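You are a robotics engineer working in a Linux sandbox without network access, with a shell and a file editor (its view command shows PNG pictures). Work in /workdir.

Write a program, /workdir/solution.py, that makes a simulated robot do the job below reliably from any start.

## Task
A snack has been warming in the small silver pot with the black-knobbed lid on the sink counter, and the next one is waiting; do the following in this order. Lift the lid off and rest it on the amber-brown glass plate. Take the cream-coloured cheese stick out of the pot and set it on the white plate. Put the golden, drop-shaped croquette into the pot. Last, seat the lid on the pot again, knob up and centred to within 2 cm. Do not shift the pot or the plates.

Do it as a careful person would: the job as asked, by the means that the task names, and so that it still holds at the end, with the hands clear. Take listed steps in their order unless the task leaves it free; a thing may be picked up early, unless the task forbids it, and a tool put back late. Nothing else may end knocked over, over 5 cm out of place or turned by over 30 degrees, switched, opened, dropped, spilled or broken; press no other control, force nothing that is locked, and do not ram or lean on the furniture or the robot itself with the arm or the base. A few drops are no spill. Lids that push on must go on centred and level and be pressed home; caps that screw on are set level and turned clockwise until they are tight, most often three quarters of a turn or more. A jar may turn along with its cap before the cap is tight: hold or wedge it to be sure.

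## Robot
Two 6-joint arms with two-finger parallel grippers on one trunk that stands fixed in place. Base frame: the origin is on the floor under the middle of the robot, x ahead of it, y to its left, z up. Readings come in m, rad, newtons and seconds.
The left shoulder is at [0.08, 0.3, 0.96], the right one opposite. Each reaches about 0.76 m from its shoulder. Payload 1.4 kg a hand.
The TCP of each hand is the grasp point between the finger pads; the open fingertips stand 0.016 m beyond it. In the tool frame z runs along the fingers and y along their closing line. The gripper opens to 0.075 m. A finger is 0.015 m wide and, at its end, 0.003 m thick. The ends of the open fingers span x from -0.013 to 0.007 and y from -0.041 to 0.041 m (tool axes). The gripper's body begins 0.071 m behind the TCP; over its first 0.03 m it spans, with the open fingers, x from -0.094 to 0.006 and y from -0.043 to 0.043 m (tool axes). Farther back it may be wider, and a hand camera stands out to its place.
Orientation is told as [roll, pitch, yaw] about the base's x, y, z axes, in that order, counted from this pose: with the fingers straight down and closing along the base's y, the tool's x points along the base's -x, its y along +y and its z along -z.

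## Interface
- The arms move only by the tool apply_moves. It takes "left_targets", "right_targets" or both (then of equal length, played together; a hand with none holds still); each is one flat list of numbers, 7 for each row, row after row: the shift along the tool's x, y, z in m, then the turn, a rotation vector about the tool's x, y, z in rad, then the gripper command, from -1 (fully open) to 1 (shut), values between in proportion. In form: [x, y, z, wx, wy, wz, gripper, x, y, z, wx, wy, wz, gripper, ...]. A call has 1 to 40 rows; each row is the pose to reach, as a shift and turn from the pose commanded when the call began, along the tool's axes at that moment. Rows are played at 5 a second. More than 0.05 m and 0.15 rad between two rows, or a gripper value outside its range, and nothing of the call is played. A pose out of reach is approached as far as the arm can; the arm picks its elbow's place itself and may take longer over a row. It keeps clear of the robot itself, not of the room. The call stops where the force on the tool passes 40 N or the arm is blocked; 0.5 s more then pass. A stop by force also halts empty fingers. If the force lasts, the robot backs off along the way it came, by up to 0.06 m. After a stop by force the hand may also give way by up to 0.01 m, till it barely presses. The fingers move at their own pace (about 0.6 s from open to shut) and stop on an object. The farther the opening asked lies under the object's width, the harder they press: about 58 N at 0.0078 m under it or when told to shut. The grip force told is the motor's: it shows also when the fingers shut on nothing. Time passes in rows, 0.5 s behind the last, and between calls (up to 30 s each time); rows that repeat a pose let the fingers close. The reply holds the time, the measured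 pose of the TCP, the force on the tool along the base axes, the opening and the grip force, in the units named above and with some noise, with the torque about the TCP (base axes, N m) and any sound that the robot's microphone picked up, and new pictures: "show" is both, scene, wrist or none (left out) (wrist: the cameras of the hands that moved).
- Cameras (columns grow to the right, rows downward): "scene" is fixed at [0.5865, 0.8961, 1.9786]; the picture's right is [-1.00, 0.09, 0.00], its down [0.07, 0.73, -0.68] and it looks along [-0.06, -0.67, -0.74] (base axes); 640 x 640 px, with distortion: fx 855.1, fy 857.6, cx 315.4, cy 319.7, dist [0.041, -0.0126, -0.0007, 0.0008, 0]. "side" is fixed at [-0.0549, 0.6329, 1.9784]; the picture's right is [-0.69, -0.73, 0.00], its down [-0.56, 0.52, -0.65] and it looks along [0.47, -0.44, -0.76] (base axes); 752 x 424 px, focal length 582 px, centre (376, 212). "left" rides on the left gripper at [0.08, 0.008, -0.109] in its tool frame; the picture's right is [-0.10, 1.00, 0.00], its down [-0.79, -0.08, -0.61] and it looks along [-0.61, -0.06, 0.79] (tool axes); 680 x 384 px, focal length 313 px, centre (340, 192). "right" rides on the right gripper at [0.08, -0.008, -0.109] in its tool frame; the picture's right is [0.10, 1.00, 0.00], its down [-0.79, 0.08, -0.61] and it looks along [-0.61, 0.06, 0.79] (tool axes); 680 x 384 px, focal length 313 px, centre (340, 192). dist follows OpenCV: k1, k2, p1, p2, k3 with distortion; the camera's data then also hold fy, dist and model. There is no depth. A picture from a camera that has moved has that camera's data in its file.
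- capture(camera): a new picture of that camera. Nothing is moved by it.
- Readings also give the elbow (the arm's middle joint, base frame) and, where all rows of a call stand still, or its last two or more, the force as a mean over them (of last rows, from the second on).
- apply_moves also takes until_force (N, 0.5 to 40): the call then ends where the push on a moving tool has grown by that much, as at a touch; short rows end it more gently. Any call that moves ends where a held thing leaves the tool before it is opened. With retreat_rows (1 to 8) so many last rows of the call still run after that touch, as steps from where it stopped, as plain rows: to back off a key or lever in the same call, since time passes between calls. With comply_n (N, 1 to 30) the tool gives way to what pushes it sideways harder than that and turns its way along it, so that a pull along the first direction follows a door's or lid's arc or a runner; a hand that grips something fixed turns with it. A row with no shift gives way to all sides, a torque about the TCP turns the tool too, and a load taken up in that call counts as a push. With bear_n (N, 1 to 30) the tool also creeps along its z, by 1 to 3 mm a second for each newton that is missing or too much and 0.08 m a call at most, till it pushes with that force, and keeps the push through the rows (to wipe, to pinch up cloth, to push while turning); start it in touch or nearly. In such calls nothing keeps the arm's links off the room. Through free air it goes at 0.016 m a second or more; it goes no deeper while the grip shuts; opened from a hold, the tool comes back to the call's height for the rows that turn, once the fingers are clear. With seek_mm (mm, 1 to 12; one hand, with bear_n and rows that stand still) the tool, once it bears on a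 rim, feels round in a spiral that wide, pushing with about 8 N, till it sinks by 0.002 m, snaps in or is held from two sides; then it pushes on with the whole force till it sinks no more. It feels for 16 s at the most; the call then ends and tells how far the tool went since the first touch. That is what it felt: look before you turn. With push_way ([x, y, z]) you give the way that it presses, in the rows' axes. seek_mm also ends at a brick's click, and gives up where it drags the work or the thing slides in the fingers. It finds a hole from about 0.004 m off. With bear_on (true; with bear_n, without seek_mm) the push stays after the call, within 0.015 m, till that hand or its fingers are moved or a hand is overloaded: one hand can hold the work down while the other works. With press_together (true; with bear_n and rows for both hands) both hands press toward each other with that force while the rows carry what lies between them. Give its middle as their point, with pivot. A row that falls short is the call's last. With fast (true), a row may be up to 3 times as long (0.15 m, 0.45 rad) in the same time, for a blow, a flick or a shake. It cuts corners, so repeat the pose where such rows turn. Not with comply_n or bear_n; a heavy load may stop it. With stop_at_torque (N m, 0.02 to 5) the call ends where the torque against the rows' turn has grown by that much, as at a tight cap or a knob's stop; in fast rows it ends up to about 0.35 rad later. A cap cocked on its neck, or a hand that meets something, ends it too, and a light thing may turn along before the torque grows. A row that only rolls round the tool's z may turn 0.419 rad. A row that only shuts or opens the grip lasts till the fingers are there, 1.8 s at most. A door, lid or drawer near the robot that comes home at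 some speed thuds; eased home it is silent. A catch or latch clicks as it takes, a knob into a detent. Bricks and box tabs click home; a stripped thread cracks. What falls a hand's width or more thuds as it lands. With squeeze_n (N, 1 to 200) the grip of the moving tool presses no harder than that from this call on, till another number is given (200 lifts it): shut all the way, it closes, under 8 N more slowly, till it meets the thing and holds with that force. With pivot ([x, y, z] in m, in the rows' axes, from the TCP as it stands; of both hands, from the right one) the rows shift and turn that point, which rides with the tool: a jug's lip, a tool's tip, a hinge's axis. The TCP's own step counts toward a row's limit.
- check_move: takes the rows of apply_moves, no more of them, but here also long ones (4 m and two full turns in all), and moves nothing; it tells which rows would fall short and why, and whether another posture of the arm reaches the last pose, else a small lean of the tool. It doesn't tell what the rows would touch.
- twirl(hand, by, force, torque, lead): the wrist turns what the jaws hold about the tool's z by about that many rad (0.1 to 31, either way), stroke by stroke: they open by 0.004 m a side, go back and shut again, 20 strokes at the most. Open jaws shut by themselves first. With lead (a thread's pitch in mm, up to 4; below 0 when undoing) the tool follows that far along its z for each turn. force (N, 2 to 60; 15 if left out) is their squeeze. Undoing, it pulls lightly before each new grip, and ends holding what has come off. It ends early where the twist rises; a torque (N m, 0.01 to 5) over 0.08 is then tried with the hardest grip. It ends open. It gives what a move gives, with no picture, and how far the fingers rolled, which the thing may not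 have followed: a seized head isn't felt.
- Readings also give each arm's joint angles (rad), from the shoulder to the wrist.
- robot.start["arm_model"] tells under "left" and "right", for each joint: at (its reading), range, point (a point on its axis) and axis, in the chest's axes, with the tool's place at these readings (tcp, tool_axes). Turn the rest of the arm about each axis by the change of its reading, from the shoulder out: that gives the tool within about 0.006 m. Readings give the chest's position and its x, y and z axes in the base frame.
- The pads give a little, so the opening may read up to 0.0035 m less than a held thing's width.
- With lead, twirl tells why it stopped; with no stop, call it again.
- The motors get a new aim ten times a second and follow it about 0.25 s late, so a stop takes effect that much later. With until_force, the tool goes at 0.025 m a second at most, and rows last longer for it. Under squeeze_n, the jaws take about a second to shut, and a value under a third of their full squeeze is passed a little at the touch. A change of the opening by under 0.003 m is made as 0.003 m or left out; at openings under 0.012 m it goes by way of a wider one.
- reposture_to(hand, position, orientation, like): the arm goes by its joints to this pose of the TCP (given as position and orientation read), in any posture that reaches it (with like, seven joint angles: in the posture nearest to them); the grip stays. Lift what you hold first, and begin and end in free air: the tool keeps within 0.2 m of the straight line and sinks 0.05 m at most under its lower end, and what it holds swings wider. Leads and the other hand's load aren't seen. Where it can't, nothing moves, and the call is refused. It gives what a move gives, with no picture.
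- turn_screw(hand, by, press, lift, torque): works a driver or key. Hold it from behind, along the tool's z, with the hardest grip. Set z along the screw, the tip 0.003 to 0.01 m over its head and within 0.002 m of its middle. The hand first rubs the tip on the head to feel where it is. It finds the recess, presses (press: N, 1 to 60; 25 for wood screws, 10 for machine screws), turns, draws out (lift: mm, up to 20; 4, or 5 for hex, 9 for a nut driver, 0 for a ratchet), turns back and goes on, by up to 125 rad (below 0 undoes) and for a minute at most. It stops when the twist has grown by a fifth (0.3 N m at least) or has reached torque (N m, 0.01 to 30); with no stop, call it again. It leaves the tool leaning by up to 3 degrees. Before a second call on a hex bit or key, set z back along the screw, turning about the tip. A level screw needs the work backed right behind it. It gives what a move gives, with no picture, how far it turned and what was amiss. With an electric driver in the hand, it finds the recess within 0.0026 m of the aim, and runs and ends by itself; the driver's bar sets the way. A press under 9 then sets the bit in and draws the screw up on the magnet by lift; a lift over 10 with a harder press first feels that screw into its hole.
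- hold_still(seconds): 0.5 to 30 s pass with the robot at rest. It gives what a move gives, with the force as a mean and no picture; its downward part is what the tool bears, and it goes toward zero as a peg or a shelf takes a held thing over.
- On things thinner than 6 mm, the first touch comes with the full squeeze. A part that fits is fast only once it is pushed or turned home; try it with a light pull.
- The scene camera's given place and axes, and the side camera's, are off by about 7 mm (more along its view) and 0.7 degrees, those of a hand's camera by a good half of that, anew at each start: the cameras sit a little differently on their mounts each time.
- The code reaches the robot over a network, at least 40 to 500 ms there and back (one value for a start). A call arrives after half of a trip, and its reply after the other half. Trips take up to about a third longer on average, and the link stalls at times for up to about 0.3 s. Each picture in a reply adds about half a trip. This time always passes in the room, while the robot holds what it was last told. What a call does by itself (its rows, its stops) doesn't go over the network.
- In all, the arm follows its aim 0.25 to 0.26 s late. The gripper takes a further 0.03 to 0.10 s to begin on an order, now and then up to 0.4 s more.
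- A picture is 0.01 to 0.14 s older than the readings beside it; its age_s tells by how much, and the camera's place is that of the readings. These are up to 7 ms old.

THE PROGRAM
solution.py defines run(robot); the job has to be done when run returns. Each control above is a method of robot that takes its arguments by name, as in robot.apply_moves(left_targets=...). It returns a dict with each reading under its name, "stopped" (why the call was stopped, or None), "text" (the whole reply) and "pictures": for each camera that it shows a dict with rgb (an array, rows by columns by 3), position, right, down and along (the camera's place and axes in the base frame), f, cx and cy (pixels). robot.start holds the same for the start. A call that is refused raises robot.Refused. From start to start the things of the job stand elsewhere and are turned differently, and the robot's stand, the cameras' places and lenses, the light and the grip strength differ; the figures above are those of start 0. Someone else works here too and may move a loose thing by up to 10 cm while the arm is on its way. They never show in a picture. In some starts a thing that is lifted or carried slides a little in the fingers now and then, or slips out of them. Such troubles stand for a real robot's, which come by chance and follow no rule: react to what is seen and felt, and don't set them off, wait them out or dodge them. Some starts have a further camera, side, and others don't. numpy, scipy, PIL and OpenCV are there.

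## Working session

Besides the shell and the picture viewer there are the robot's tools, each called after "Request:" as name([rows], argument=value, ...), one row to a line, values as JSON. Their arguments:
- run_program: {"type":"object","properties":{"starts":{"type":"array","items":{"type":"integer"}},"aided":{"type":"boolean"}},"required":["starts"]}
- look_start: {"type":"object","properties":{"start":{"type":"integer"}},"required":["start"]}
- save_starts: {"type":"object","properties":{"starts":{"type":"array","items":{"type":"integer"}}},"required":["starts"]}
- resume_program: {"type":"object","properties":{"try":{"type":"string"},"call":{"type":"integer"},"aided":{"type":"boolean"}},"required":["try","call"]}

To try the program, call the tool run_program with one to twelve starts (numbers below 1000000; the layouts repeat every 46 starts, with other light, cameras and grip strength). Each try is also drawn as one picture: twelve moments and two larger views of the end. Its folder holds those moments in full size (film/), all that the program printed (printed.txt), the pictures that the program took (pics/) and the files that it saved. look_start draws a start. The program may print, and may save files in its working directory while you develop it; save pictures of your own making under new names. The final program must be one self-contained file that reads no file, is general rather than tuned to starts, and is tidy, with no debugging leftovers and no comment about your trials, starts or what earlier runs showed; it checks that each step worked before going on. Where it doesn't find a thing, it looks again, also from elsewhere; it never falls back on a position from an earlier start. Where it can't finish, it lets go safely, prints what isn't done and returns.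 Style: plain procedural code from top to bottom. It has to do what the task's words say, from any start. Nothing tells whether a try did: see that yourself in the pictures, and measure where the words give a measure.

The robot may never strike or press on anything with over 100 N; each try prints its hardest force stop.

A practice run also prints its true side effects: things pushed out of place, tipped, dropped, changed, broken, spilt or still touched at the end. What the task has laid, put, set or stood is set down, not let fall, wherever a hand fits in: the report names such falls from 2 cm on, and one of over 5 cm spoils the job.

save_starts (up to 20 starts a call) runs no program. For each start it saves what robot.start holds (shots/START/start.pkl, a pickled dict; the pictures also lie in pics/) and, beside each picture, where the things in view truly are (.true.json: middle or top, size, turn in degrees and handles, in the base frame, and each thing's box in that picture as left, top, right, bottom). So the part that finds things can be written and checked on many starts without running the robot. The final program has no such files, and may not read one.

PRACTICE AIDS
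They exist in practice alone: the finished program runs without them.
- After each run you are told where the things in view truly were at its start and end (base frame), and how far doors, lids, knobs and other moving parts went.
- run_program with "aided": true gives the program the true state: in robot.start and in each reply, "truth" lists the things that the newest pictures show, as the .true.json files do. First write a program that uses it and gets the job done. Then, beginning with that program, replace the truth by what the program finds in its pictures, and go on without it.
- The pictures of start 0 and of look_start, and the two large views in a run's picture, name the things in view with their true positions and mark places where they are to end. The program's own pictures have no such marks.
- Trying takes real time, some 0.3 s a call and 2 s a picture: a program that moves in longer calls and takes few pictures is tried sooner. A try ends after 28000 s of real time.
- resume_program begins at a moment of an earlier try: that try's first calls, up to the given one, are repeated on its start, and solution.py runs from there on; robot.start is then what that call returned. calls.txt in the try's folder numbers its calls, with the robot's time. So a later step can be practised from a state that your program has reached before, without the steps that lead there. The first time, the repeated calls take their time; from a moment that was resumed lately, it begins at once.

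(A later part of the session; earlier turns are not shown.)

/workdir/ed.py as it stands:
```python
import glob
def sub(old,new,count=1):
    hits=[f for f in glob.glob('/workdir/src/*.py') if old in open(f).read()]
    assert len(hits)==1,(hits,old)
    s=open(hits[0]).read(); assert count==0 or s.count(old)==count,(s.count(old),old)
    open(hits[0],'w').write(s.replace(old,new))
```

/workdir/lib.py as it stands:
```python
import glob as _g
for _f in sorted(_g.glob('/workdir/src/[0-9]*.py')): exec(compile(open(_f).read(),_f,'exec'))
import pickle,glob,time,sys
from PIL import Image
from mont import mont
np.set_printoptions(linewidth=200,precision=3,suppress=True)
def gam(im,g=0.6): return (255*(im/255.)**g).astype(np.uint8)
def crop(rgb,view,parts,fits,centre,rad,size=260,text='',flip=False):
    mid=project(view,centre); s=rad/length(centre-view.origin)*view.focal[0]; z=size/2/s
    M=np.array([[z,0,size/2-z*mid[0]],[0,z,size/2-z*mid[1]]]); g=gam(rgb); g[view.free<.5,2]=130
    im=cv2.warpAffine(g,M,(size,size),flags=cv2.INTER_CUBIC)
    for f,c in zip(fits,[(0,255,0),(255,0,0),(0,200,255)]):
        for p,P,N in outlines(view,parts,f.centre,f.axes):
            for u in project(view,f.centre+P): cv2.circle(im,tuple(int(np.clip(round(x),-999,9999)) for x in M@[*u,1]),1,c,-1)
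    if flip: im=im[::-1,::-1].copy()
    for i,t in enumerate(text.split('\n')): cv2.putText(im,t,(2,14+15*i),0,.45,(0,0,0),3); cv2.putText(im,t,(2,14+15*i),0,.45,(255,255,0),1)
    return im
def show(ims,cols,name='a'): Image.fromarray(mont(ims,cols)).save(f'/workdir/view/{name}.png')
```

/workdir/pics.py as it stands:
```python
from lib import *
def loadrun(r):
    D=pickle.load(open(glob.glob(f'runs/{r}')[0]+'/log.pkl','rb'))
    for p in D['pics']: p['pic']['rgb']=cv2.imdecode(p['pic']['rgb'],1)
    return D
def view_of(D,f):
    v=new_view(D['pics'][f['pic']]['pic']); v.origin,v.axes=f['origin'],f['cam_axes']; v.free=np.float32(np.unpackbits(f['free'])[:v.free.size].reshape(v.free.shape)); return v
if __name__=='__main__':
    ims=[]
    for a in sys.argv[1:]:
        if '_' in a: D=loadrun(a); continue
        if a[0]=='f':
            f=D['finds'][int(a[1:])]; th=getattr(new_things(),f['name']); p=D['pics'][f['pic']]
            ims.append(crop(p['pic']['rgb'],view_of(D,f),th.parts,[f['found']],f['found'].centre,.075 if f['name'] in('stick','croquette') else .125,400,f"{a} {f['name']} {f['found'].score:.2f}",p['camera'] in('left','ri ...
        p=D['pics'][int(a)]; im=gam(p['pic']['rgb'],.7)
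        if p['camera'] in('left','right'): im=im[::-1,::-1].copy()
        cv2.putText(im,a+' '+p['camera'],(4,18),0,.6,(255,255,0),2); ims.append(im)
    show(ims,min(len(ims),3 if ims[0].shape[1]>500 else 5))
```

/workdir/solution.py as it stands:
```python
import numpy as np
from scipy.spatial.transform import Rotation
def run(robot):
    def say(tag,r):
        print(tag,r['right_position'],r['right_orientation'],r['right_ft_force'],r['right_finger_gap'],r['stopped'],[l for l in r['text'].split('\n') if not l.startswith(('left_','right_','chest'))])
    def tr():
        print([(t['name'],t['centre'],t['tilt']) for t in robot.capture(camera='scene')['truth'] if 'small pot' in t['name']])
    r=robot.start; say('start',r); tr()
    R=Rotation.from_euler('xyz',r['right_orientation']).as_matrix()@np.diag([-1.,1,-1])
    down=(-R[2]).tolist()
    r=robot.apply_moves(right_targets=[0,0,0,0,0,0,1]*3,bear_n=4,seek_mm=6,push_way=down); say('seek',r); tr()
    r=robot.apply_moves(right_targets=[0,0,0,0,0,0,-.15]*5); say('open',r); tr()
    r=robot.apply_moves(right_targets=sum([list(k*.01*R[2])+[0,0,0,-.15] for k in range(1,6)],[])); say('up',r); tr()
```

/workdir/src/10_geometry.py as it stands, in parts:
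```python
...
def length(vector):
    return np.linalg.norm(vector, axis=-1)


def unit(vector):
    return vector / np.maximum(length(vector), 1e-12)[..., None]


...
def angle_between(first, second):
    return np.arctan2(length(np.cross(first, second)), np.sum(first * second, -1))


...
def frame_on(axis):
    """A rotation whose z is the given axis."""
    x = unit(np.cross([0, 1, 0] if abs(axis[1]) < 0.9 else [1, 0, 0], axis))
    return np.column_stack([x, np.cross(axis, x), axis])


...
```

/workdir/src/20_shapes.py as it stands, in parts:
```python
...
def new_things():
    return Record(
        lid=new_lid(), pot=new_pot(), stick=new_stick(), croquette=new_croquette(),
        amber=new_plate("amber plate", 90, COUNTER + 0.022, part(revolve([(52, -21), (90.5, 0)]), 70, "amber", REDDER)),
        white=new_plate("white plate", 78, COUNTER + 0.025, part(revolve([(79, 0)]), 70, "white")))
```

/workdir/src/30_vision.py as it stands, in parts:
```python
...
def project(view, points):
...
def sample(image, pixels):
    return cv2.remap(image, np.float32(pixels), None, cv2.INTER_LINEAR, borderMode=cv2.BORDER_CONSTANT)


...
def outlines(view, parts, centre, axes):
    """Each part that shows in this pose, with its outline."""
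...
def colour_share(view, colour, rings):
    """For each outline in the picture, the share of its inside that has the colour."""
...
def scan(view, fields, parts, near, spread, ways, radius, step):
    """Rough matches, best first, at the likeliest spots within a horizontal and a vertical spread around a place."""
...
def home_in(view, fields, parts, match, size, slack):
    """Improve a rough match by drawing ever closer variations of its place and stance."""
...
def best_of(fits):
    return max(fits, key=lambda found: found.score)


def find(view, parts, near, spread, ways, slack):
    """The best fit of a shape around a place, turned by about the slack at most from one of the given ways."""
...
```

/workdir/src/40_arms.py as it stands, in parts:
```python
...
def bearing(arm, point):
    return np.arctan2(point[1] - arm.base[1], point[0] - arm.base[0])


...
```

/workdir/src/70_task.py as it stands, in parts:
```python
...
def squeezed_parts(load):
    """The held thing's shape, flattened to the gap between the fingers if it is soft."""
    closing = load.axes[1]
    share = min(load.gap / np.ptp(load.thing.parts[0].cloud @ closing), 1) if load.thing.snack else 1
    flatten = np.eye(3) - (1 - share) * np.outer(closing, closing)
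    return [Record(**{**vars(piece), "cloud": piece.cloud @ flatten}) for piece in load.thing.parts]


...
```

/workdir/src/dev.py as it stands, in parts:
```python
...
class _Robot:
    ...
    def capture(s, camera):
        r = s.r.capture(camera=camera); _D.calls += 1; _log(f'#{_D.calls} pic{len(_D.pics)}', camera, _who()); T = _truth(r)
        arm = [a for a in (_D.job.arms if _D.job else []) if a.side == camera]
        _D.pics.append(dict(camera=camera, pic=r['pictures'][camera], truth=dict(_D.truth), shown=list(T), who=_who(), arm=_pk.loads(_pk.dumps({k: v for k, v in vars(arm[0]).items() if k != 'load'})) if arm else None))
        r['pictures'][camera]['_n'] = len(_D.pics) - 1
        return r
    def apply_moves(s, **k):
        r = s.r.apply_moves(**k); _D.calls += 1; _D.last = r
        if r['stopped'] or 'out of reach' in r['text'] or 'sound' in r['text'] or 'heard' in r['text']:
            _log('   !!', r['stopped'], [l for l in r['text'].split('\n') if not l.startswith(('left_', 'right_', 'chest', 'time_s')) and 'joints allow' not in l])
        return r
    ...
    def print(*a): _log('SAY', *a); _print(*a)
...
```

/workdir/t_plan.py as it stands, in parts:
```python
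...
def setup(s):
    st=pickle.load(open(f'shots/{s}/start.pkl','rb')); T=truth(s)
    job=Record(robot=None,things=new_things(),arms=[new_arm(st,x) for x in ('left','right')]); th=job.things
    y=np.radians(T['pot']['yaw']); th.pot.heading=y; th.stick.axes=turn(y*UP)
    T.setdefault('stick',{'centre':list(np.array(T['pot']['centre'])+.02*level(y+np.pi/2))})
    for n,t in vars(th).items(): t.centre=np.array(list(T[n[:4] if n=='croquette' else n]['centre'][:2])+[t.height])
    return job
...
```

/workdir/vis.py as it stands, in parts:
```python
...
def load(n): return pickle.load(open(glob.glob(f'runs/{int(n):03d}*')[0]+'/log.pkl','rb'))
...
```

```bash
cd /workdir && sed -i 's/bear_n=4,seek_mm=6/bear_n=2,seek_mm=5/' solution.py && OMP_NUM_THREADS=1 python t_plan.py
```

```text
 0 r c 2.0/ 0.0 | l p56 r  4/p56 r  4 g24 w50 c 8.2/ 4.0 r 5/52 off40 t 0 z 16 | l p52 r  0/p52 r -0 g 1 w59 c 1.8/ 4.2 r 7/ 6 off32 t 0 z  9 | r c 2.0/ 0.0 2.9s
 1 r c 1.6/ 0.0 | l p48 r  0/p48 r -0 g24 w50 c 6.2/ 0.5 r 5/53 off20 t 0 z 10 | r p44 r  0/p46 r  0 g 1 w59 c 1.7/ 3.3 r 7/ 7 off32 t 2 z  9 | r c 1.6/ 0.0 2.9s
 2 r c 1.6/ 0.0 | l p48 r  0/p48 r  0 g24 w50 c 5.9/ 0.5 r 5/53 off20 t 0 z 10 | r p40 r  0/p42 r  0 g 1 w59 c 1.6/ 2.0 r 7/10 off32 t 2 z  9 | r c 1.5/ 0.0 2.1s
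 3 r c 1.0/ 0.0 | r p48 r  0/p48 r  0 g18 w57 c 4.2/ 0.5 r 8/46 off20 t 0 z 10 | r p12 r  0/p12 r  0 g 1 w59 c 1.5/ 0.1 r 7/11 off 0 t 0 z  4 | r c 1.0/ 0.0 0.9s
 4 r c 1.6/ 0.0 | l p44 r  0/p44 r  0 g24 w49 c 5.4/ 0.0 r 7/53 off 0 t 0 z 10 | l p44 r  0/p44 r  0 g 1 w59 c 1.7/ 2.3 r 7/ 9 off32 t 0 z  9 | r c 1.5/ 0.0 1.7s
 5 r c 2.0/ 0.0 | l p60 r  4/p60 r  4 g24 w49 c 9.2/ 1.0 r 4/41 off20 t 0 z 10 | l p52 r  0/p58 r  0 g 1 w59 c 1.8/ 8.8 r 7/ 3 off32 t 6 z 14 | r c 2.0/ 0.0 10.2s
 6 r c 1.9/ 0.0 | l p48 r  0/p48 r  0 g24 w49 c 5.9/ 0.0 r 6/53 off 0 t 0 z 10 | r p52 r  0/p52 r -0 g 1 w59 c 1.8/ 4.1 r 7/ 6 off32 t 0 z  9 | r c 1.9/ 0.0 3.0s
 7 r c 1.6/ 0.0 | l p56 r  0/p56 r -0 g24 w52 c 9.3/ 0.0 r 2/21 off 0 t 0 z 10 | r p48 r  0/p38 r  0 g 1 w59 c 1.7/ 3.2 r 7/ 9 off16 t10 z 14 | r c 1.5/ 0.0 3.7s
 8 r c 1.5/ 0.0 | l p44 r  0/p44 r  0 g24 w49 c 6.0/ 0.0 r 6/53 off 0 t 0 z 10 | r p36 r  0/p34 r  0 g 1 w59 c 1.9/ 2.1 r 7/11 off16 t 2 z 14 | r c 1.5/ 0.0 2.1s
 9 r c 1.6/ 0.0 | l p52 r  0/p52 r -0 g24 w49 c 7.7/ 0.0 r 4/53 off 0 t 0 z 10 | l p12 r  0/p50 r  0 g 1 w59 c 1.5/ 4.4 r 7/ 7 off32 t38 z  9 | r c 1.6/ 0.0 3.0s
10 r c 1.4/ 0.0 | l p44 r  3/p44 r  3 g24 w57 c 5.7/ 0.0 r 8/51 off 0 t 0 z 10 | r p44 r  0/p14 r  0 g 1 w59 c 1.7/ 1.2 r 7/13 off 0 t30 z  4 | r c 1.4/ 0.0 2.8s
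11 r c 1.6/ 0.0 | l p52 r  0/p52 r  0 g24 w48 c 7.5/ 0.0 r 4/53 off 0 t 0 z 10 | l p52 r  0/p52 r -0 g 1 w59 c 1.8/ 4.4 r 7/ 6 off32 t 0 z  9 | r c 1.6/ 0.0 3.4s
12 r c 1.6/ 0.0 | l p48 r  7/p48 r  7 g24 w60 c 8.3/ 0.0 r 7/49 off 0 t 0 z 10 | r p36 r  0/p38 r  0 g 1 w59 c 1.6/ 3.5 r 7/ 5 off16 t 2 z  4 | r c 1.5/ 0.0 3.1s
13 r c 1.9/ 0.0 | l p48 r  0/p48 r  0 g24 w48 c 4.8/ 0.0 r 6/36 off 0 t 0 z 10 | l p36 r  0/p42 r  0 g 1 w59 c 1.6/ 2.3 r 7/ 9 off32 t 6 z  4 | r c 1.6/ 0.2 1.3s
14 r c 1.5/ 0.0 | r p76 r  5/p76 r  5 g31 w52 c16.7/ 3.7 r 2/14 off40 t 0 z 16 | r p28 r  0/p30 r  0 g 1 w59 c 1.6/ 3.0 r 7/ 7 off 0 t 2 z 14 | r c 1.5/ 0.0 3.5s
15 r c 1.6/ 0.0 | l p60 r  4/p60 r  4 g24 w55 c11.9/ 0.9 r 2/40 off20 t 0 z 10 | r p44 r  0/p44 r  0 g 1 w59 c 1.7/ 4.5 r 7/ 5 off32 t 0 z  4 | r c 1.6/ 0.0 3.8s
16 l c 1.5/ 0.0 | l p32 r  0/p32 r  0 g18 w48 c 2.6/ 0.2 r 7/47 off 0 t 0 z 10 | l p12 r  0/p12 r -0 g 1 w59 c 1.5/ 0.1 r 7/11 off 0 t 0 z  4 | l c 1.5/ 0.0 0.9s
17 r c 1.5/ 0.0 | l p56 r  0/p56 r  0 g24 w52 c 9.9/ 0.5 r 2/50 off20 t 0 z 10 | r p32 r  0/p32 r  0 g 1 w59 c 1.6/ 1.6 r 7/ 9 off16 t 0 z  9 | r c 1.5/ 0.0 2.0s
18 r c 1.5/ 0.0 | l p40 r  0/p40 r  0 g24 w48 c 4.5/ 0.1 r 8/53 off 0 t 0 z 10 | r p24 r  0/p24 r  0 g 1 w59 c 1.6/ 0.6 r 7/10 off16 t 0 z  4 | r c 1.4/ 0.0 1.5s
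19 r c 1.6/ 0.0 | l p60 r  9/p60 r  9 g24 w52 c10.0/ 0.6 r 5/42 off20 t 0 z 10 | r p52 r  0/p42 r  0 g 1 w59 c 3.3/ 2.4 r 7/10 off32 t10 z  9 | r c 1.5/ 0.0 3.8s
20 r c 1.9/ 0.0 | l p48 r  0/p48 r  0 g24 w48 c 4.9/ 0.0 r 6/53 off 0 t 0 z 10 | l p48 r  0/p50 r  0 g 1 w59 c 1.7/ 4.1 r 7/ 8 off32 t 2 z 14 | r c 1.9/ 0.0 3.1s
21 r c 1.5/ 0.0 | l p52 r  0/p52 r -0 g24 w51 c 7.3/ 0.0 r 4/53 off 0 t 0 z 10 | r p32 r  0/p32 r -0 g 1 w59 c 1.6/ 1.5 r 7/ 9 off16 t 0 z  9 | r c 1.5/ 0.0 1.6s
22 r c 1.9/ 0.0 | l p52 r  0/p52 r  0 g24 w48 c 7.5/ 0.0 r 4/35 off 0 t 0 z 10 | l p52 r  0/p52 r -0 g 1 w59 c 1.8/ 4.4 r 7/ 6 off32 t 0 z  9 | r c 1.9/ 0.0 3.1s
23 r c 2.2/ 0.0 | l p52 r  0/p58 r  0 g24 w48 c 6.1/ 5.4 r 4/14 off40 t 6 z 14 | l p48 r  0/p48 r -0 g 1 w59 c 1.7/ 5.4 r 7/ 4 off32 t 0 z  4 | r c 2.1/ 0.0 5.1s
24 r c 1.5/ 0.0 | l p44 r  0/p44 r -0 g24 w47 c 5.7/ 0.0 r 7/53 off 0 t 0 z 10 | l p32 r  0/p32 r  0 g 1 w59 c 1.6/ 1.4 r 7/ 9 off16 t 0 z  9 | r c 1.5/ 0.0 1.5s
25 r c 1.4/ 0.0 | l p40 r  0/p40 r -0 g24 w48 c 4.6/ 0.5 r 8/53 off20 t 0 z 10 | l p28 r  0/p26 r  0 g 1 w59 c 1.6/ 0.6 r 7/10 off16 t 2 z  4 | r c 1.4/ 0.0 1.6s
26 r c 1.6/ 0.0 | l p48 r  0/p50 r  0 g24 w48 c 6.2/ 1.6 r 5/54 off20 t 2 z 10 | l p44 r  0/p44 r -0 g 1 w59 c 1.7/ 2.3 r 7/ 9 off32 t 0 z  9 | r c 1.6/ 0.0 1.9s
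27 r c 1.6/ 0.0 | l p60 r  9/p60 r  9 g24 w58 c11.5/ 0.1 r 3/42 off 0 t 0 z 10 | r p52 r  0/p46 r  0 g 1 w59 c 2.6/ 3.7 r 7/ 7 off32 t 6 z  9 | r c 1.6/ 0.0 2.4s
28 r c 1.6/ 0.0 | l p40 r  0/p40 r  0 g24 w49 c 4.1/ 0.0 r 8/53 off 0 t 0 z 10 | l p40 r  0/p40 r -0 g 1 w59 c 1.6/ 2.0 r 7/ 9 off32 t 0 z  4 | r c 1.6/ 0.0 1.4s
29 r c 1.6/ 0.0 | l p48 r  0/p48 r -0 g24 w49 c 6.3/ 0.5 r 5/53 off 0 t 0 z 10 | l p36 r  0/p46 r  0 g 1 w59 c 1.6/ 3.7 r 7/ 9 off32 t10 z  9 | r c 1.6/ 0.0 2.3s
30 l c 1.6/ 0.0 | l p28 r  0/p28 r  0 g18 w54 c 3.3/ 0.5 r 9/46 off20 t 0 z 10 | l p12 r  0/p14 r  0 g 1 w59 c 1.5/ 0.2 r 7/11 off 0 t 2 z  4 | l c 1.6/ 0.0 1.0s
31 r c 2.1/ 0.0 | NONE                                                           | r p48 r  0/p54 r  0 g 4 w59 c 3.2/19.0 r 7/ 7 off 0 t 6 z 36 | r c 2.1/ 0.0 14.8s
32 r c 1.6/ 0.0 | l p44 r  0/p44 r -0 g24 w49 c 5.4/ 0.7 r 7/53 off20 t 0 z 10 | l p44 r  0/p44 r  0 g 1 w59 c 1.7/ 2.3 r 7/ 9 off32 t 0 z  9 | r c 1.5/ 0.0 1.9s
33 r c 1.9/ 0.0 | l p64 r  4/p64 r  4 g31 w59 c14.9/ 0.0 r 4/38 off 0 t 0 z 10 | NONE                                                           | r c 1.9/ 0.0 22.5s
34 r c 1.6/ 0.0 | l p48 r  0/p48 r  0 g24 w50 c 6.9/ 0.0 r 5/53 off 0 t 0 z 10 | r p44 r  0/p46 r  0 g 1 w59 c 1.7/ 3.3 r 7/ 7 off32 t 2 z  9 | r c 1.6/ 0.0 2.8s
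35 r c 1.6/ 0.0 | l p52 r  0/p52 r -0 g24 w49 c 7.1/ 0.0 r 4/19 off 0 t 0 z 10 | l p52 r  0/p52 r  0 g 1 w59 c 1.8/ 4.1 r 7/ 6 off32 t 0 z  9 | r c 1.6/ 0.0 3.0s
```

Request:
resume_program(try="010_start1", call=127, aided=true)

```text
start 1: the program ran to its end; ended at 229 s after 7 calls; force stops 0; side effects: none; picture: runs/012_start1/film.png
truly, at the start (base frame, m): small pot lid middle [0.582, -0.037, 1.022], turned -89.0 degrees; side plate middle [0.542, -0.275, 0.932], turned 177.0 degrees; curd cheese stick middle [0.581, -0.013, 0.961], turned -89.0 degrees; side plate middle [0.695, 0.309, 0.934], turned -57.0 degrees; chicken croquette middle [0.489, 0.148, 0.948], turned 137.0 degrees; small pot middle [0.581, -0.033, 0.958], turned 1.0 degrees; steel beaker middle [0.624, -0.208, 0.604], turned -89.0 degrees
truly, at the end (base frame, m): small pot lid middle [0.583, -0.033, 1.013], turned -76.0 degrees; side plate middle [0.542, -0.275, 0.932], turned 177.0 degrees; curd cheese stick middle [0.674, 0.309, 0.964], turned -89.0 degrees; side plate middle [0.695, 0.309, 0.934], turned -57.0 degrees; small pot middle [0.582, -0.034, 0.958], turned 3.0 degrees; drinking glass middle [0.795, -0.237, 0.97], turned -89.0 degrees; glass tray middle [0.816, -0.294, 0.93], turned -89.0 degrees; cutlery holder middle [0.941, 0.018, 1.002], turned -89.0 degrees; spoon middle [0.942, -0.001, 1.011], turned 0.0 degrees; drinking glass middle [0.797, -0.353, 0.97], turned -89.0 degrees; drinking glass middle [0.861, -0.294, 0.97], turned -89.0 degrees; spoon middle [0.954, 0.037, 1.013], turned 17.0 degrees; flat lid middle [0.691, 0.014, 0.652], turned -89.0 degrees; fork middle [0.974, 0.002, 1.016], turned 1.0 degrees
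start [0.5769, -0.0394, 1.0395] [0.063, -0.892, 0.395] [-5.2, -3.4, -1.3] 0.0325 None ['time_s: 206.1', "right joints allow a turn about the tool's z of: [1.92, -2.094]"]
[('small pot lid', [0.582, -0.038, 1.018], 1), ('small pot', [0.582, -0.033, 0.958], 0)]
seek [0.5778, -0.0354, 1.0322] [0.127, -0.985, 0.358] [-4.4, -2.7, 5.4] 0.0325 None ['time_s: 223.9', "right joints allow a turn about the tool's z of: [1.92, -2.094]", 'the right tool went since the first touch: [0.001, 0.0047, -0.0056]']
[('small pot lid', [0.583, -0.033, 1.013], 0), ('small pot', [0.582, -0.034, 0.958], 0)]
open [0.5776, -0.0365, 1.0241] [0.11, -0.969, 0.37] [-2.8, -2.1, 3.3] 0.0435 None ['time_s: 226.3', "right joints allow a turn about the tool's z of: [1.92, -2.094]"]
[('small pot lid', [0.583, -0.033, 1.013], 0), ('small pot', [0.582, -0.034, 0.958], 0)]
up [0.5682, -0.0414, 1.0338] [0.094, -0.859, 0.384] [-7.4, -3.3, -5.4] 0.0435 None ['time_s: 228.4', "right joints allow a turn about the tool's z of: [1.92, -2.094]"]
[('small pot lid', [0.583, -0.033, 1.013], 0), ('small pot', [0.582, -0.034, 0.958], 0)]
```

Request:
resume_program(try="010_start2", call=116, aided=true)

```text
start 2: the program ran to its end; ended at 209 s after 7 calls; force stops 0; side effects: none; picture: runs/013_start2/film.png
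truly, at the start (base frame, m): small pot lid middle [0.57, -0.045, 1.022], turned -92.0 degrees; side plate middle [0.532, -0.326, 0.932], turned -111.0 degrees; curd cheese stick middle [0.571, -0.022, 0.961], turned -92.0 degrees; side plate middle [0.677, 0.221, 0.934], turned -32.0 degrees; chicken croquette middle [0.481, 0.116, 0.948], turned 43.0 degrees; small pot middle [0.57, -0.042, 0.958], turned -2.0 degrees; steel beaker middle [0.604, -0.218, 0.604], turned -92.0 degrees
truly, at the end (base frame, m): small pot lid middle [0.569, -0.046, 1.013], turned -85.0 degrees; side plate middle [0.532, -0.326, 0.932], turned -111.0 degrees; curd cheese stick middle [0.675, 0.224, 0.964], turned -98.0 degrees; side plate middle [0.677, 0.221, 0.934], turned -32.0 degrees; chicken croquette middle [0.585, -0.037, 0.952], turned 21.0 degrees; small pot middle [0.57, -0.045, 0.958], turned -6.0 degrees; drinking glass middle [0.773, -0.256, 0.97], turned -92.0 degrees; glass tray middle [0.791, -0.315, 0.93], turned -92.0 degrees; drinking glass middle [0.769, -0.372, 0.97], turned -92.0 degrees; drinking glass middle [0.836, -0.317, 0.97], turned -92.0 degrees; spoon middle [0.932, -0.029, 1.011], turned -3.0 degrees; cutlery holder middle [0.932, -0.01, 1.002], turned -92.0 degrees; spoon middle [0.946, 0.008, 1.013], turned 14.0 degrees; fork middle [0.964, -0.028, 1.016], turned -2.0 degrees; flat lid middle [0.682, -0.001, 0.652], turned -92.0 degrees
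start [0.5674, -0.0505, 1.0333] [0.112, -0.747, 0.37] [5.5, 2.2, 2.8] 0.0325 None ['time_s: 186.7', "right joints allow a turn about the tool's z of: [1.92, -2.094]"]
[('small pot lid', [0.571, -0.041, 1.013], 0), ('small pot', [0.57, -0.042, 0.958], 0)]
seek [0.5646, -0.0556, 1.0308] [0.129, -0.873, 0.371] [6.5, 3.4, 5.2] 0.0329 None ['time_s: 204.4', "right joints allow a turn about the tool's z of: [1.92, -2.094]", 'the right tool went since the first touch: [-0.0024, -0.0056, -0.0007]']
[('small pot lid', [0.569, -0.046, 1.014], 0), ('small pot', [0.571, -0.045, 0.958], 0)]
open [0.5574, -0.0602, 1.0222] [0.115, -0.825, 0.375] [5.1, 1.8, 4.0] 0.043 None ['time_s: 206.6', "right joints allow a turn about the tool's z of: [1.92, -2.094]"]
[('small pot lid', [0.569, -0.046, 1.013], 0), ('small pot', [0.57, -0.045, 0.958], 0)]
up [0.5432, -0.067, 1.0554] [0.11, -0.749, 0.377] [-7.2, -3.1, -4.4] 0.043 None ['time_s: 208.7', "right joints allow a turn about the tool's z of: [1.92, -2.094]"]
[('small pot lid', [0.569, -0.046, 1.013], 0), ('small pot', [0.57, -0.045, 0.958], 0)]
```

```bash
cd /workdir && cat > solution.py <<'E'
import numpy as np
from scipy.spatial.transform import Rotation
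def run(robot):
    def say(tag,r):
        print(tag,r['right_position'],r['right_orientation'],r['right_ft_force'],r['stopped'],r['time_s'])
    def tr():
        print([(t['centre'],t['tilt'],t['yaw']) for t in robot.capture(camera='scene')['truth'] if 'small pot' in t['name']])
    r=robot.start; say('start',r); tr()
    R=Rotation.from_euler('xyz',r['right_orientation']).as_matrix()@np.diag([-1.,1,-1])
    def go(P,g=1): return robot.apply_moves(right_targets=sum([list(np.array(p)@R)+[0,0,0,g] for p in P],[]))
    for rad in (.005,.008):
        a=np.arange(1,13)*2*np.pi/8; e=np.minimum(np.minimum(np.arange(1,13),np.arange(11,-1,-1))/2,1)*rad
        r=go(np.column_stack([e*np.cos(a),e*np.sin(a),0*a])); say(rad,r); tr()
    r=go([[0,0,0]]*5,-.15); say('open',r); tr()
    r=go([[0,0,.01*k] for k in range(1,6)],-.15); say('up',r); tr()
    try:
        r=robot.reposture_to(hand='right',position=r['right_position'],orientation=r['right_orientation'],like=r['right_joint angles']); say('rep',r); print(r['text'][-300:])
    except robot.Refused as e: print(e)
    r=go([[0,0,0]]*3,-.15); say('still',r)
E
```

```text
(no output)
```

Request:
resume_program(try="010_start1", call=127, aided=true)

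```text
start 1: the program ran to its end; ended at 221 s after 11 calls; force stops 0; side effects: none; picture: runs/014_start1/film.png
truly, at the start (base frame, m): small pot lid middle [0.582, -0.037, 1.022], turned -89.0 degrees; side plate middle [0.542, -0.275, 0.932], turned 177.0 degrees; curd cheese stick middle [0.581, -0.013, 0.961], turned -89.0 degrees; side plate middle [0.695, 0.309, 0.934], turned -57.0 degrees; chicken croquette middle [0.489, 0.148, 0.948], turned 137.0 degrees; small pot middle [0.581, -0.033, 0.958], turned 1.0 degrees; steel beaker middle [0.624, -0.208, 0.604], turned -89.0 degrees
truly, at the end (base frame, m): small pot lid middle [0.583, -0.032, 1.013], turned -77.0 degrees; side plate middle [0.542, -0.275, 0.932], turned 177.0 degrees; curd cheese stick middle [0.674, 0.309, 0.964], turned -89.0 degrees; side plate middle [0.695, 0.309, 0.934], turned -57.0 degrees; small pot middle [0.582, -0.034, 0.958], turned 2.0 degrees; drinking glass middle [0.795, -0.237, 0.97], turned -89.0 degrees; spoon middle [0.942, -0.001, 1.011], turned 0.0 degrees; cutlery holder middle [0.941, 0.018, 1.002], turned -89.0 degrees; glass tray middle [0.816, -0.294, 0.93], turned -89.0 degrees; spoon middle [0.954, 0.037, 1.013], turned 17.0 degrees; drinking glass middle [0.861, -0.294, 0.97], turned -89.0 degrees; drinking glass middle [0.797, -0.353, 0.97], turned -89.0 degrees; fork middle [0.974, 0.002, 1.016], turned 1.0 degrees; flat lid middle [0.691, 0.014, 0.652], turned -89.0 degrees
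start [0.5769, -0.0394, 1.0395] [0.063, -0.892, 0.395] [-5.2, -3.4, -1.3] None 206.1
[([0.582, -0.038, 1.018], 1, -77.0), ([0.582, -0.033, 0.958], 0, 1.0)]
0.005 [0.5788, -0.0358, 1.0361] [0.066, -0.885, 0.405] [2.1, 0.8, 2.5] None 209.5
[([0.583, -0.033, 1.014], 1, -76.0), ([0.582, -0.033, 0.958], 0, 1.0)]
0.008 [0.5786, -0.0348, 1.0358] [0.073, -0.883, 0.395] [5.2, 2.2, 2.7] None 213.1
[([0.583, -0.032, 1.014], 0, -77.0), ([0.582, -0.034, 0.958], 0, 2.0)]
open [0.5787, -0.0345, 1.036] [0.073, -0.883, 0.392] [0.9, 0.2, -0.1] None 215.6
[([0.583, -0.032, 1.013], 0, -77.0), ([0.582, -0.034, 0.958], 0, 2.0)]
up [0.5755, -0.037, 1.0827] [0.072, -0.871, 0.4] [-7.1, -3.7, -3.6] None 217.7
[([0.583, -0.032, 1.013], 0, -77.0), ([0.582, -0.034, 0.958], 0, 2.0)]
rep [0.5756, -0.0363, 1.0811] [0.072, -0.871, 0.4] [2.2, 1.7, 0.2] None 219.1
 1.7, 0.2]
right_torque: [0.0, 0.0, 0.03]
right_finger_gap: 0.0435
right_gripper_force: 0.1
right_joint angles: [0.463, 0.744, 0.0, 0.595, 0.93, 1.546, 0.04]
right_elbow: [0.238, -0.211, 1.1541]
chest position: [-0.0001, 0.0001, 0.9599]
chest axes: [[1.0, 0.0, 0.0], [0.0, 1.0, 0.0], [0.0, 0.0, 1.0]]
still [0.5756, -0.0363, 1.081] [0.072, -0.871, 0.4] [1.2, 1.4, 0.9] None 220.4
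```

Request:
resume_program(try="010_start2", call=116, aided=true)

```text
start 2: the program ran to its end; ended at 201 s after 11 calls; force stops 0; side effects: none; picture: runs/015_start2/film.png
truly, at the start (base frame, m): small pot lid middle [0.57, -0.045, 1.022], turned -92.0 degrees; side plate middle [0.532, -0.326, 0.932], turned -111.0 degrees; curd cheese stick middle [0.571, -0.022, 0.961], turned -92.0 degrees; side plate middle [0.677, 0.221, 0.934], turned -32.0 degrees; chicken croquette middle [0.481, 0.116, 0.948], turned 43.0 degrees; small pot middle [0.57, -0.042, 0.958], turned -2.0 degrees; steel beaker middle [0.604, -0.218, 0.604], turned -92.0 degrees
truly, at the end (base frame, m): small pot lid middle [0.571, -0.042, 1.013], turned -86.0 degrees; side plate middle [0.532, -0.326, 0.932], turned -111.0 degrees; curd cheese stick middle [0.675, 0.224, 0.964], turned -98.0 degrees; side plate middle [0.677, 0.221, 0.934], turned -32.0 degrees; small pot middle [0.57, -0.043, 0.958], turned -1.0 degrees; drinking glass middle [0.773, -0.256, 0.97], turned -92.0 degrees; spoon middle [0.932, -0.029, 1.011], turned -3.0 degrees; cutlery holder middle [0.932, -0.01, 1.002], turned -92.0 degrees; glass tray middle [0.791, -0.315, 0.93], turned -92.0 degrees; spoon middle [0.946, 0.008, 1.013], turned 14.0 degrees; drinking glass middle [0.836, -0.317, 0.97], turned -92.0 degrees; drinking glass middle [0.769, -0.372, 0.97], turned -92.0 degrees; fork middle [0.964, -0.028, 1.016], turned -2.0 degrees; flat lid middle [0.682, -0.001, 0.652], turned -92.0 degrees
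start [0.5674, -0.0505, 1.0333] [0.112, -0.747, 0.37] [5.5, 2.2, 2.8] None 186.7
[([0.571, -0.041, 1.013], 0, -85.0), ([0.57, -0.042, 0.958], 0, -2.0)]
0.005 [0.5681, -0.0511, 1.0331] [0.115, -0.751, 0.363] [-4.8, -1.5, -3.3] None 190.2
[([0.572, -0.043, 1.013], 0, -86.0), ([0.57, -0.042, 0.958], 0, -2.0)]
0.008 [0.5675, -0.0505, 1.033] [0.113, -0.752, 0.361] [-0.7, -0.2, -0.5] None 193.6
[([0.571, -0.043, 1.013], 0, -86.0), ([0.57, -0.043, 0.958], 0, -1.0)]
open [0.5676, -0.0508, 1.033] [0.113, -0.752, 0.363] [-0.2, 0.9, 1.3] None 196.0
[([0.571, -0.042, 1.013], 0, -86.0), ([0.57, -0.043, 0.958], 0, -1.0)]
up [0.5646, -0.0525, 1.0675] [0.113, -0.749, 0.365] [-4.6, -1.2, -1.4] None 197.9
[([0.571, -0.042, 1.013], 0, -86.0), ([0.57, -0.043, 0.958], 0, -1.0)]
rep [0.5645, -0.0523, 1.071] [0.114, -0.756, 0.363] [-1.8, -0.2, -0.3] None 199.3
.2, -0.3]
right_torque: [0.04, -0.02, 0.0]
right_finger_gap: 0.0434
right_gripper_force: 0.0
right_joint angles: [0.433, 0.88, 0.0, 0.309, 1.192, 1.504, 0.051]
right_elbow: [0.263, -0.2057, 1.1279]
chest position: [0.0, -0.0001, 0.9602]
chest axes: [[1.0, 0.0, 0.0], [0.0, 1.0, 0.0], [0.0, 0.0, 1.0]]
still [0.5645, -0.0523, 1.0709] [0.114, -0.756, 0.363] [-2.3, -1.0, -0.3] None 200.6
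```

```bash
cd /workdir; cat > t_geo.py <<'E'
from t_plan import *
for s in range(36):
    job=setup(s); th=job.things
    print(s,'pot',th.pot.centre[:2],'yaw %4.0f'%np.degrees(th.pot.heading),' '.join('%s %3.0f/%3.0f'%(n[:5],*[1000*length((t.centre-a.base)[:2]) for a in job.arms]) for n,t in vars(th).items() if n!='lid'),'bear %3.0f/%3.0f'%tuple(np.degrees(bearing(a,th.pot.centre)-th.pot.heading) for a in job.arms))
E
python t_geo.py; python - <<'E'
import pickle
st=pickle.load(open('/workdir/shots/31/start.pkl','rb'))
for j in st['arm_model']['left']['joints'] if 'joints' in st['arm_model']['left'] else [st['arm_model']['left']]: print(j)
E
```

```text
0 pot [0.616 0.019] yaw    4 pot 623/641 stick 613/651 croqu 458/794 amber 829/562 white 702/891 bear -31/ 26
1 pot [ 0.581 -0.033] yaw    1 pot 618/585 stick 608/595 croqu 455/620 amber 750/483 white 635/880 bear -34/ 26
2 pot [ 0.57  -0.042] yaw   -2 pot 614/572 stick 604/582 croqu 459/592 amber 784/473 white 622/808 bear -32/ 29
3 pot [ 0.441 -0.468] yaw  -43 pot 857/416 stick 850/424 croqu 727/401 amber 1001/412 white 897/627 bear -21/ 19
4 pot [ 0.553 -0.009] yaw    4 pot 582/572 stick 571/582 croqu 404/608 amber 749/483 white 594/816 bear -36/ 27
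5 pot [0.634 0.   ] yaw   -4 pot 648/648 stick 640/659 croqu 524/697 amber 738/553 white 696/895 bear -24/ 32
6 pot [ 0.604 -0.002] yaw    1 pot 622/620 stick 613/630 croqu 491/638 amber 751/528 white 580/874 bear -30/ 28
7 pot [ 0.586 -0.078] yaw   -3 pot 648/571 stick 637/580 croqu 469/635 amber 740/472 white 641/755 bear -33/ 26
8 pot [ 0.543 -0.037] yaw    1 pot 589/550 stick 576/559 croqu 479/569 amber 696/456 white 595/748 bear -36/ 28
9 pot [ 0.571 -0.039] yaw    3 pot 613/574 stick 601/583 croqu 427/666 amber 770/505 white 589/822 bear -37/ 24
10 pot [ 0.497 -0.115] yaw    3 pot 603/475 stick 588/482 croqu 355/620 amber 756/408 white 564/767 bear -47/ 20
11 pot [ 0.587 -0.037] yaw    1 pot 626/589 stick 614/599 croqu 454/661 amber 797/500 white 597/849 bear -34/ 26
12 pot [ 0.578 -0.064] yaw    2 pot 633/569 stick 621/577 croqu 482/578 amber 836/507 white 552/818 bear -37/ 22
13 pot [0.573 0.044] yaw    1 pot 573/618 stick 565/629 croqu 423/718 amber 740/504 white 615/822 bear -28/ 33
14 pot [ 0.602 -0.235] yaw    0 pot 762/546 stick 747/549 croqu 603/503 amber 1008/587 white 774/773 bear -45/  7
15 pot [ 0.602 -0.091] yaw    2 pot 668/581 stick 656/587 croqu 535/569 amber 779/523 white 695/850 bear -38/ 19
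16 pot [0.488 0.365] yaw   38 pot 433/791 stick 424/798 croqu 320/895 amber 564/727 white 543/1040 bear -29/ 19
17 pot [ 0.575 -0.117] yaw   -6 pot 663/547 stick 652/555 croqu 540/555 amber 810/468 white 666/771 bear -33/ 26
18 pot [ 0.49  -0.039] yaw   -4 pot 548/503 stick 536/515 croqu 415/514 amber 712/387 white 578/800 bear -34/ 35
19 pot [ 0.582 -0.078] yaw   -7 pot 644/567 stick 635/577 croqu 489/668 amber 739/443 white 690/857 bear -29/ 30
20 pot [0.598 0.013] yaw    0 pot 610/622 stick 600/632 croqu 465/634 amber 778/531 white 558/862 bear -28/ 30
21 pot [ 0.557 -0.081] yaw   -3 pot 626/543 stick 615/552 croqu 488/559 amber 763/442 white 595/751 bear -34/ 27
22 pot [0.611 0.004] yaw    6 pot 625/629 stick 614/637 croqu 431/712 amber 755/572 white 593/853 bear -34/ 23
23 pot [0.614 0.071] yaw   -1 pot 599/667 stick 592/678 croqu 487/819 amber 744/536 white 704/957 bear -21/ 35
24 pot [ 0.494 -0.023] yaw    2 pot 541/515 stick 528/525 croqu 353/627 amber 769/423 white 596/787 bear -39/ 31
25 pot [ 0.453 -0.023] yaw   -4 pot 509/481 stick 497/495 croqu 355/542 amber 648/328 white 588/824 bear -35/ 39
26 pot [0.57  0.013] yaw    4 pot 585/598 stick 573/608 croqu 426/613 amber 783/499 white 647/845 bear -33/ 28
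27 pot [ 0.617 -0.084] yaw   -6 pot 677/597 stick 667/607 croqu 525/664 amber 797/502 white 670/884 bear -29/ 27
28 pot [0.554 0.019] yaw    2 pot 568/588 stick 558/599 croqu 407/697 amber 768/484 white 558/859 bear -32/ 31
29 pot [ 0.571 -0.017] yaw    4 pot 601/584 stick 590/594 croqu 416/705 amber 738/498 white 622/882 bear -36/ 25
30 pot [0.533 0.277] yaw   39 pot 474/746 stick 460/750 croqu 339/722 amber 625/704 white 532/996 bear -42/ 12
31 pot [ 0.691 -0.103] yaw    2 pot 749/661 stick 738/668 croqu 618/627 amber 839/602 white 764/916 bear -35/ 15
32 pot [ 0.55  -0.014] yaw    4 pot 582/567 stick 571/577 croqu 446/571 amber 739/490 white 620/788 bear -37/ 26
33 pot [ 0.645 -0.091] yaw    5 pot 704/621 stick 691/626 croqu 488/701 amber 865/577 white 609/831 bear -39/ 15
34 pot [ 0.589 -0.03 ] yaw    0 pot 623/594 stick 613/603 croqu 488/598 amber 767/487 white 584/823 bear -32/ 27
35 pot [ 0.594 -0.018] yaw   -1 pot 622/604 stick 611/614 croqu 456/758 amber 729/505 white 631/883 bear -30/ 29
{'at': [0.00506, 0.46478, 0.0, 1.62909, 1.04632, 1.57045, -0.00559], 'range': [[-2.58309, 3.01942], [-1.53589, 2.05949], [0.0, 0.0], [0.03491, 3.05433], [-1.53589, 1.53589], [0.03491, 3.10669], [-2.05949, 2.05949]], 'point': [[0.06, 0.3, -0.0409], [0.08, 0.2999, 0.0], [0.08, 0.2999, 0.0], [0.1983, 0.2993, 0.236], [0.4405, 0.298, 0.1656], [0.4801, 0.2979, 0.0916], [0.4407, 0.2981, 0.0563]], 'axis': [[0.0, 0.0, -1.0], [0.0051, 1.0, 0.0], [0.0, 0.0, 0.0], [0.0051, 1.0, 0.0], [0.0051, 1.0, 0.0], [1.0, -0.0051, 0.0014], [-0.0014, 0.0003, 1.0]], 'slides': [False, False, False, False, False, False, False], 'tcp': [0.3969, 0.2985, -0.0748], 'tool_axes': [[-0.9999, 0.0107, -0.0014], [0.0107, 0.9999, -0.0003], [0.0014, -0.0003, -1.0]]}
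```

```bash
cd /workdir && python - <<'E'
from ed import sub
sub('''    fits, tried = [Record(centre=near, axes=ways[0], shown=0.0, score=0.0)], []
    for match in scan(view, fields, parts, near, spread, ways, radius, step):
        pixel = project(view, match.centre)
        if sum(length(pixel - other) < 4 * step for other in tried) < 3:
            tried.append(pixel)
            fits.append(fit(view, parts, *home_in(view, fields, parts, match, size, slack),
                            Record(centre=near, axes=match.axes, give=give), (step + 1.5, 3, 2, 1.5)))
        if len(tried) == 6 + len(ways) // 2:
            break
    return best_of(fits)
''','''    reaches, tried = (step + 1.5, 3, 2, 1.5), []
    best = fit(view, parts, near, ways[0], Record(centre=near, axes=ways[0], give=give), reaches)
    for match in [best, *scan(view, fields, parts, near, spread, ways, radius, step)]:
        pixel = project(view, match.centre)
        if sum(length(pixel - other) < 4 * step for other in tried) < 3:
            tried.append(pixel)
            best = best_of([best, fit(view, parts, *home_in(view, fields, parts, match, size, slack),
                                      Record(centre=near, axes=match.axes, give=give), reaches)])
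        if len(tried) >= (7 if best.score > SURE else 20) + len(ways) // 2:
            break
    for shift in np.random.default_rng(0).normal(size=(16, 3)) * [0.04 * size, 0.04 * size, 0.03 * distance]:
        centre = best.centre + frame_on(unit(best.centre - view.origin)) @ shift
        best = best_of([best, fit(view, parts, centre, best.axes, best.expected, reaches)])
    return best
''')
sub('''    size = max(abs(piece.cloud[:, :2]).max() for piece in parts)
    radius = size / length(near - view.origin) * view.focal[0]
''','''    size, distance = max(abs(piece.cloud[:, :2]).max() for piece in parts), length(near - view.origin)
    radius = size / distance * view.focal[0]
''')
sub("return Record(centre=centre, axes=axes, shown=0.0, score=0.0)","return Record(centre=centre, axes=axes, expected=expected, shown=0.0, score=0.0)")
sub("shown=visible.mean(), tint=tint,","expected=expected, shown=visible.mean(),")
sub('''# Scores of a fit from which it is taken as certain, and as worth following up.
SURE, LIKELY = 0.55, 0.3


''','')
sub('''def new_view(picture):
    """A''','''# Scores of a fit from which it is taken as certain, and as worth following up.
SURE, LIKELY = 0.55, 0.3


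def new_view(picture):
    """A''')
E
OMP_NUM_THREADS=1 python t_finds.py '010*' redo
```

```text
('check_load', 'amber', 'hand') 10 score pct [0.02 0.03 0.13] t 0.14 | low: 0:f24:0.14/0.2/7 1:f23:0.27/0.2/0 13:f24:0.02/0.1/3 18:f22:0.11/0.2/3 2:f23:0.15/0.2/3 3:f23:0.08/0.2/7 4:f23:0.04/0.1/1 5:f24:0.18/0.2/5 6:f24:0.17/0.2/3 7:f22:0.03/0.2/3 | wrong: 
('check_load', 'pot', 'hand') 17 score pct [0.01 0.04 0.54] t 0.16 | low: 1:f86:0.10/0.1/3 13:f82:0.01/0.0/4 18:f146:0.15/0.4/14 2:f83:0.06/0.0/9 3:f101:0.03/0.0/3 4:f80:0.04/0.0/2 6:f81:0.17/0.1/8 7:f104:0.07/0.0/7 | wrong: 
('check_load', 'white', 'hand') 9 score pct [0.27 0.59 0.78] t 0.13 | low: 5:f52:0.27/0.2/2 | wrong: 
('pick', 'croquette', 'hand') 9 score pct [0.66 0.68 0.72] t 0.18 | low:  | wrong: 
('pick', 'lid', 'hand') 25 score pct [0.34 0.36 0.64] t 0.31 | low: 18:f99:0.36/1.0/25 18:f114:0.34/1.0/9 18:f129:0.35/1.0/10 18:f141:0.36/1.0/10 | wrong: 
('pick', 'stick', 'hand') 19 score pct [0.02 0.06 0.28] t 0.43 | low: 0:f41:0.08/0.3/7 0:f55:0.26/0.5/5 0:f69:0.07/0.3/7 0:f83:0.06/0.3/9 0:f97:0.28/0.5/5 0:f111:0.27/0.5/4 0:f125:0.07/0.3/19 0:f139:0.28/0.4/5 13:f41:0.48/0.6/12 5:f37:0.06/0.3/11 5:f47:0.02/0.2/12 | wrong: 
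('sight', 'amber', 'hand') 20 score pct [0.7  0.72 0.78] t 0.21 | low:  | wrong: 
('sight', 'croquette', 'hand') 9 score pct [0.77 0.77 0.81] t 0.24 | low:  | wrong: 
('sight', 'lid', 'hand') 50 score pct [0.53 0.56 0.67] t 0.35 | low:  | wrong: 
('sight', 'pot', 'hand') 102 score pct [0.7  0.73 0.78] t 0.24 | low:  | wrong: 
('sight', 'stick', 'hand') 29 score pct [0.76 0.77 0.82] t 0.73 | low:  | wrong: 
('sight', 'white', 'hand') 38 score pct [0.91 0.92 0.94] t 0.21 | low:  | wrong: 
('watch', 'amber', 'fixed') 38 score pct [0.25 0.36 0.6 ] t 0.26 | low:  | wrong: 
('watch', 'amber', 'hand') 14 score pct [0.   0.04 0.25] t 0.30 | low:  | wrong: 5:f15:0.51/46
('watch', 'pot', 'fixed') 82 score pct [0.46 0.68 0.76] t 0.25 | low:  | wrong: 5:f75:0.46/29 5:f76:0.69/29
('watch', 'pot', 'hand') 38 score pct [0.   0.63 0.67] t 0.23 | low:  | wrong: 
('watch', 'white', 'fixed') 56 score pct [0.44 0.69 0.88] t 0.22 | low:  | wrong: 4:f31:0.96/30
('watch', 'white', 'hand') 28 score pct [0.49 0.68 0.86] t 0.21 | low:  | wrong: 
better 19 worse []
```

```bash
cd /workdir && cat > t_held.py <<'E'
from pics import *
ims=[]
for r in sorted(glob.glob('runs/'+sys.argv[1])):
    D=loadrun(r.split('/')[1]); things=new_things()
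    for i,f in enumerate(D['finds']):
        if f['name']!='other': continue
        p=D['pics'][f['pic']]; gap=p['arm']['gap']; n='croquette' if gap>.036 else 'lid' if gap>.0315 else 'stick'
        if n not in sys.argv[2]: continue
        th=getattr(things,n); v=view_of(D,f); R=v.axes.T@p['arm']['lens_axes']
        L=Record(thing=th,axes=R.T@f['axes'][0],gap=gap); parts=squeezed_parts(L)
        g=find(v,parts,f['near'],f['spread'],f['axes'],f['lean'])
        ring=[project(v,g.centre+P) for _,P,_ in outlines(v,parts,g.centre,g.axes)][0]
        col=np.median(sample(v.image,(ring.mean(0)+.5*(ring-ring.mean(0)))[None])[0],0)
        e=1000*(g.centre+{'lid':.0175,'croquette':.01,'stick':0}[n]*g.axes[:,2]-p['truth'][n]['centre'])
        print(r[9:],i,n,'%.2f->%.2f/%.2f'%(f['found'].score,g.score,g.shown),'tint %.2f'%colour_share(v,parts[0].colour,ring[None])[0],col,'moved',(1000*(g.centre-f['near'])).round(),'err',e.round(),'tilt %.0f/%.0f/%.0f'%(np.degrees(angle_between(f['axes'][0][:,2],UP)),np.degrees(angle_between(g.axes[:,2],UP)),p['truth'][n]['tilt']))
        ims.append(crop(p['pic']['rgb'],v,parts,[g],g.centre+th.skin[:,2].mean()*UP,.05 if th.snack else .1,300,f"{r[14:]} {g.score:.2f}",True))
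show(ims[:18],6)
E
python t_held.py '010*' croquette,stick
```

```text
start1 45 stick 0.81->0.81/0.70 tint 1.00 [ 0.523 -0.028  0.168] moved [-1.  0.  0.] err [4. 8. 1.] tilt 1/2/2
start1 64 croquette 0.51->0.52/0.70 tint 0.98 [-0.065  0.104  0.484] moved [-1. -0.  1.] err [-0. -1.  1.] tilt 6/8/7
start13 46 stick 0.81->0.81/0.73 tint 1.00 [ 0.266 -0.048  0.18 ] moved [-1.  0.  0.] err [-2. -2.  2.] tilt 2/4/2
start13 64 croquette 0.59->0.59/0.74 tint 1.00 [0.203 0.179 0.517] moved [-0.  0. -0.] err [-6. -9.  6.] tilt 5/5/5
start18 44 stick 0.54->0.56/0.71 tint 1.00 [ 0.506 -0.011  0.24 ] moved [-1. -1. -6.] err [ 1.  0. -4.] tilt 2/2/1
start18 63 croquette 0.50->0.53/0.72 tint 0.95 [0.303 0.189 0.537] moved [-0. -0.  0.] err [-6.  6.  1.] tilt 5/5/5
start2 45 stick 0.93->0.93/0.69 tint 1.00 [ 0.305 -0.091  0.151] moved [-1.  0. -0.] err [ 3.  0. -1.] tilt 1/1/1
start2 63 croquette 0.66->0.66/0.70 tint 1.00 [0.182 0.097 0.518] moved [-1. -1.  1.] err [ 2. -8.  2.] tilt 9/9/9
start3 62 stick 0.65->0.77/0.67 tint 1.00 [0.299 0.001 0.208] moved [ 1. -1.  0.] err [-1. -5. -0.] tilt 1/1/1
start3 80 croquette 0.44->0.56/0.68 tint 0.94 [0.17  0.184 0.519] moved [ 0. -0.  0.] err [-0. -2.  3.] tilt 2/3/3
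start4 44 stick 0.75->0.75/0.71 tint 1.00 [ 0.434 -0.044  0.21 ] moved [0. 0. 1.] err [ 1. 10. -2.] tilt 1/1/1
start4 61 croquette 0.51->0.57/0.74 tint 1.00 [0.058 0.228 0.599] moved [0. 0. 0.] err [ 6.  9. -0.] tilt 6/5/6
start5 51 stick 0.62->0.62/0.67 tint 0.78 [ 0.537 -0.134  0.078] moved [ 0.  4. -1.] err [ 2. -3. -1.] tilt 0/6/8
start5 63 croquette 0.27->0.37/0.74 tint 0.98 [0.004 0.145 0.463] moved [-0.  0. -0.] err [ 1. -0. -2.] tilt 27/27/27
start6 45 stick 0.75->0.76/0.74 tint 1.00 [ 0.675 -0.085  0.112] moved [-0. -0. -0.] err [ 1.  0. -2.] tilt 1/1/1
start6 62 croquette 0.33->0.35/0.76 tint 0.99 [0.027 0.186 0.5  ] moved [ 0. -0. -1.] err [ 1. -3.  0.] tilt 6/3/6
start7 47 stick 0.56->0.70/0.67 tint 1.00 [ 0.468 -0.035  0.206] moved [-0.  0.  2.] err [ 0. -0.  4.] tilt 1/3/1
start7 66 croquette 0.61->0.61/0.74 tint 1.00 [0.108 0.102 0.499] moved [-1. -0. -0.] err [-3.  3.  2.] tilt 2/1/2
```

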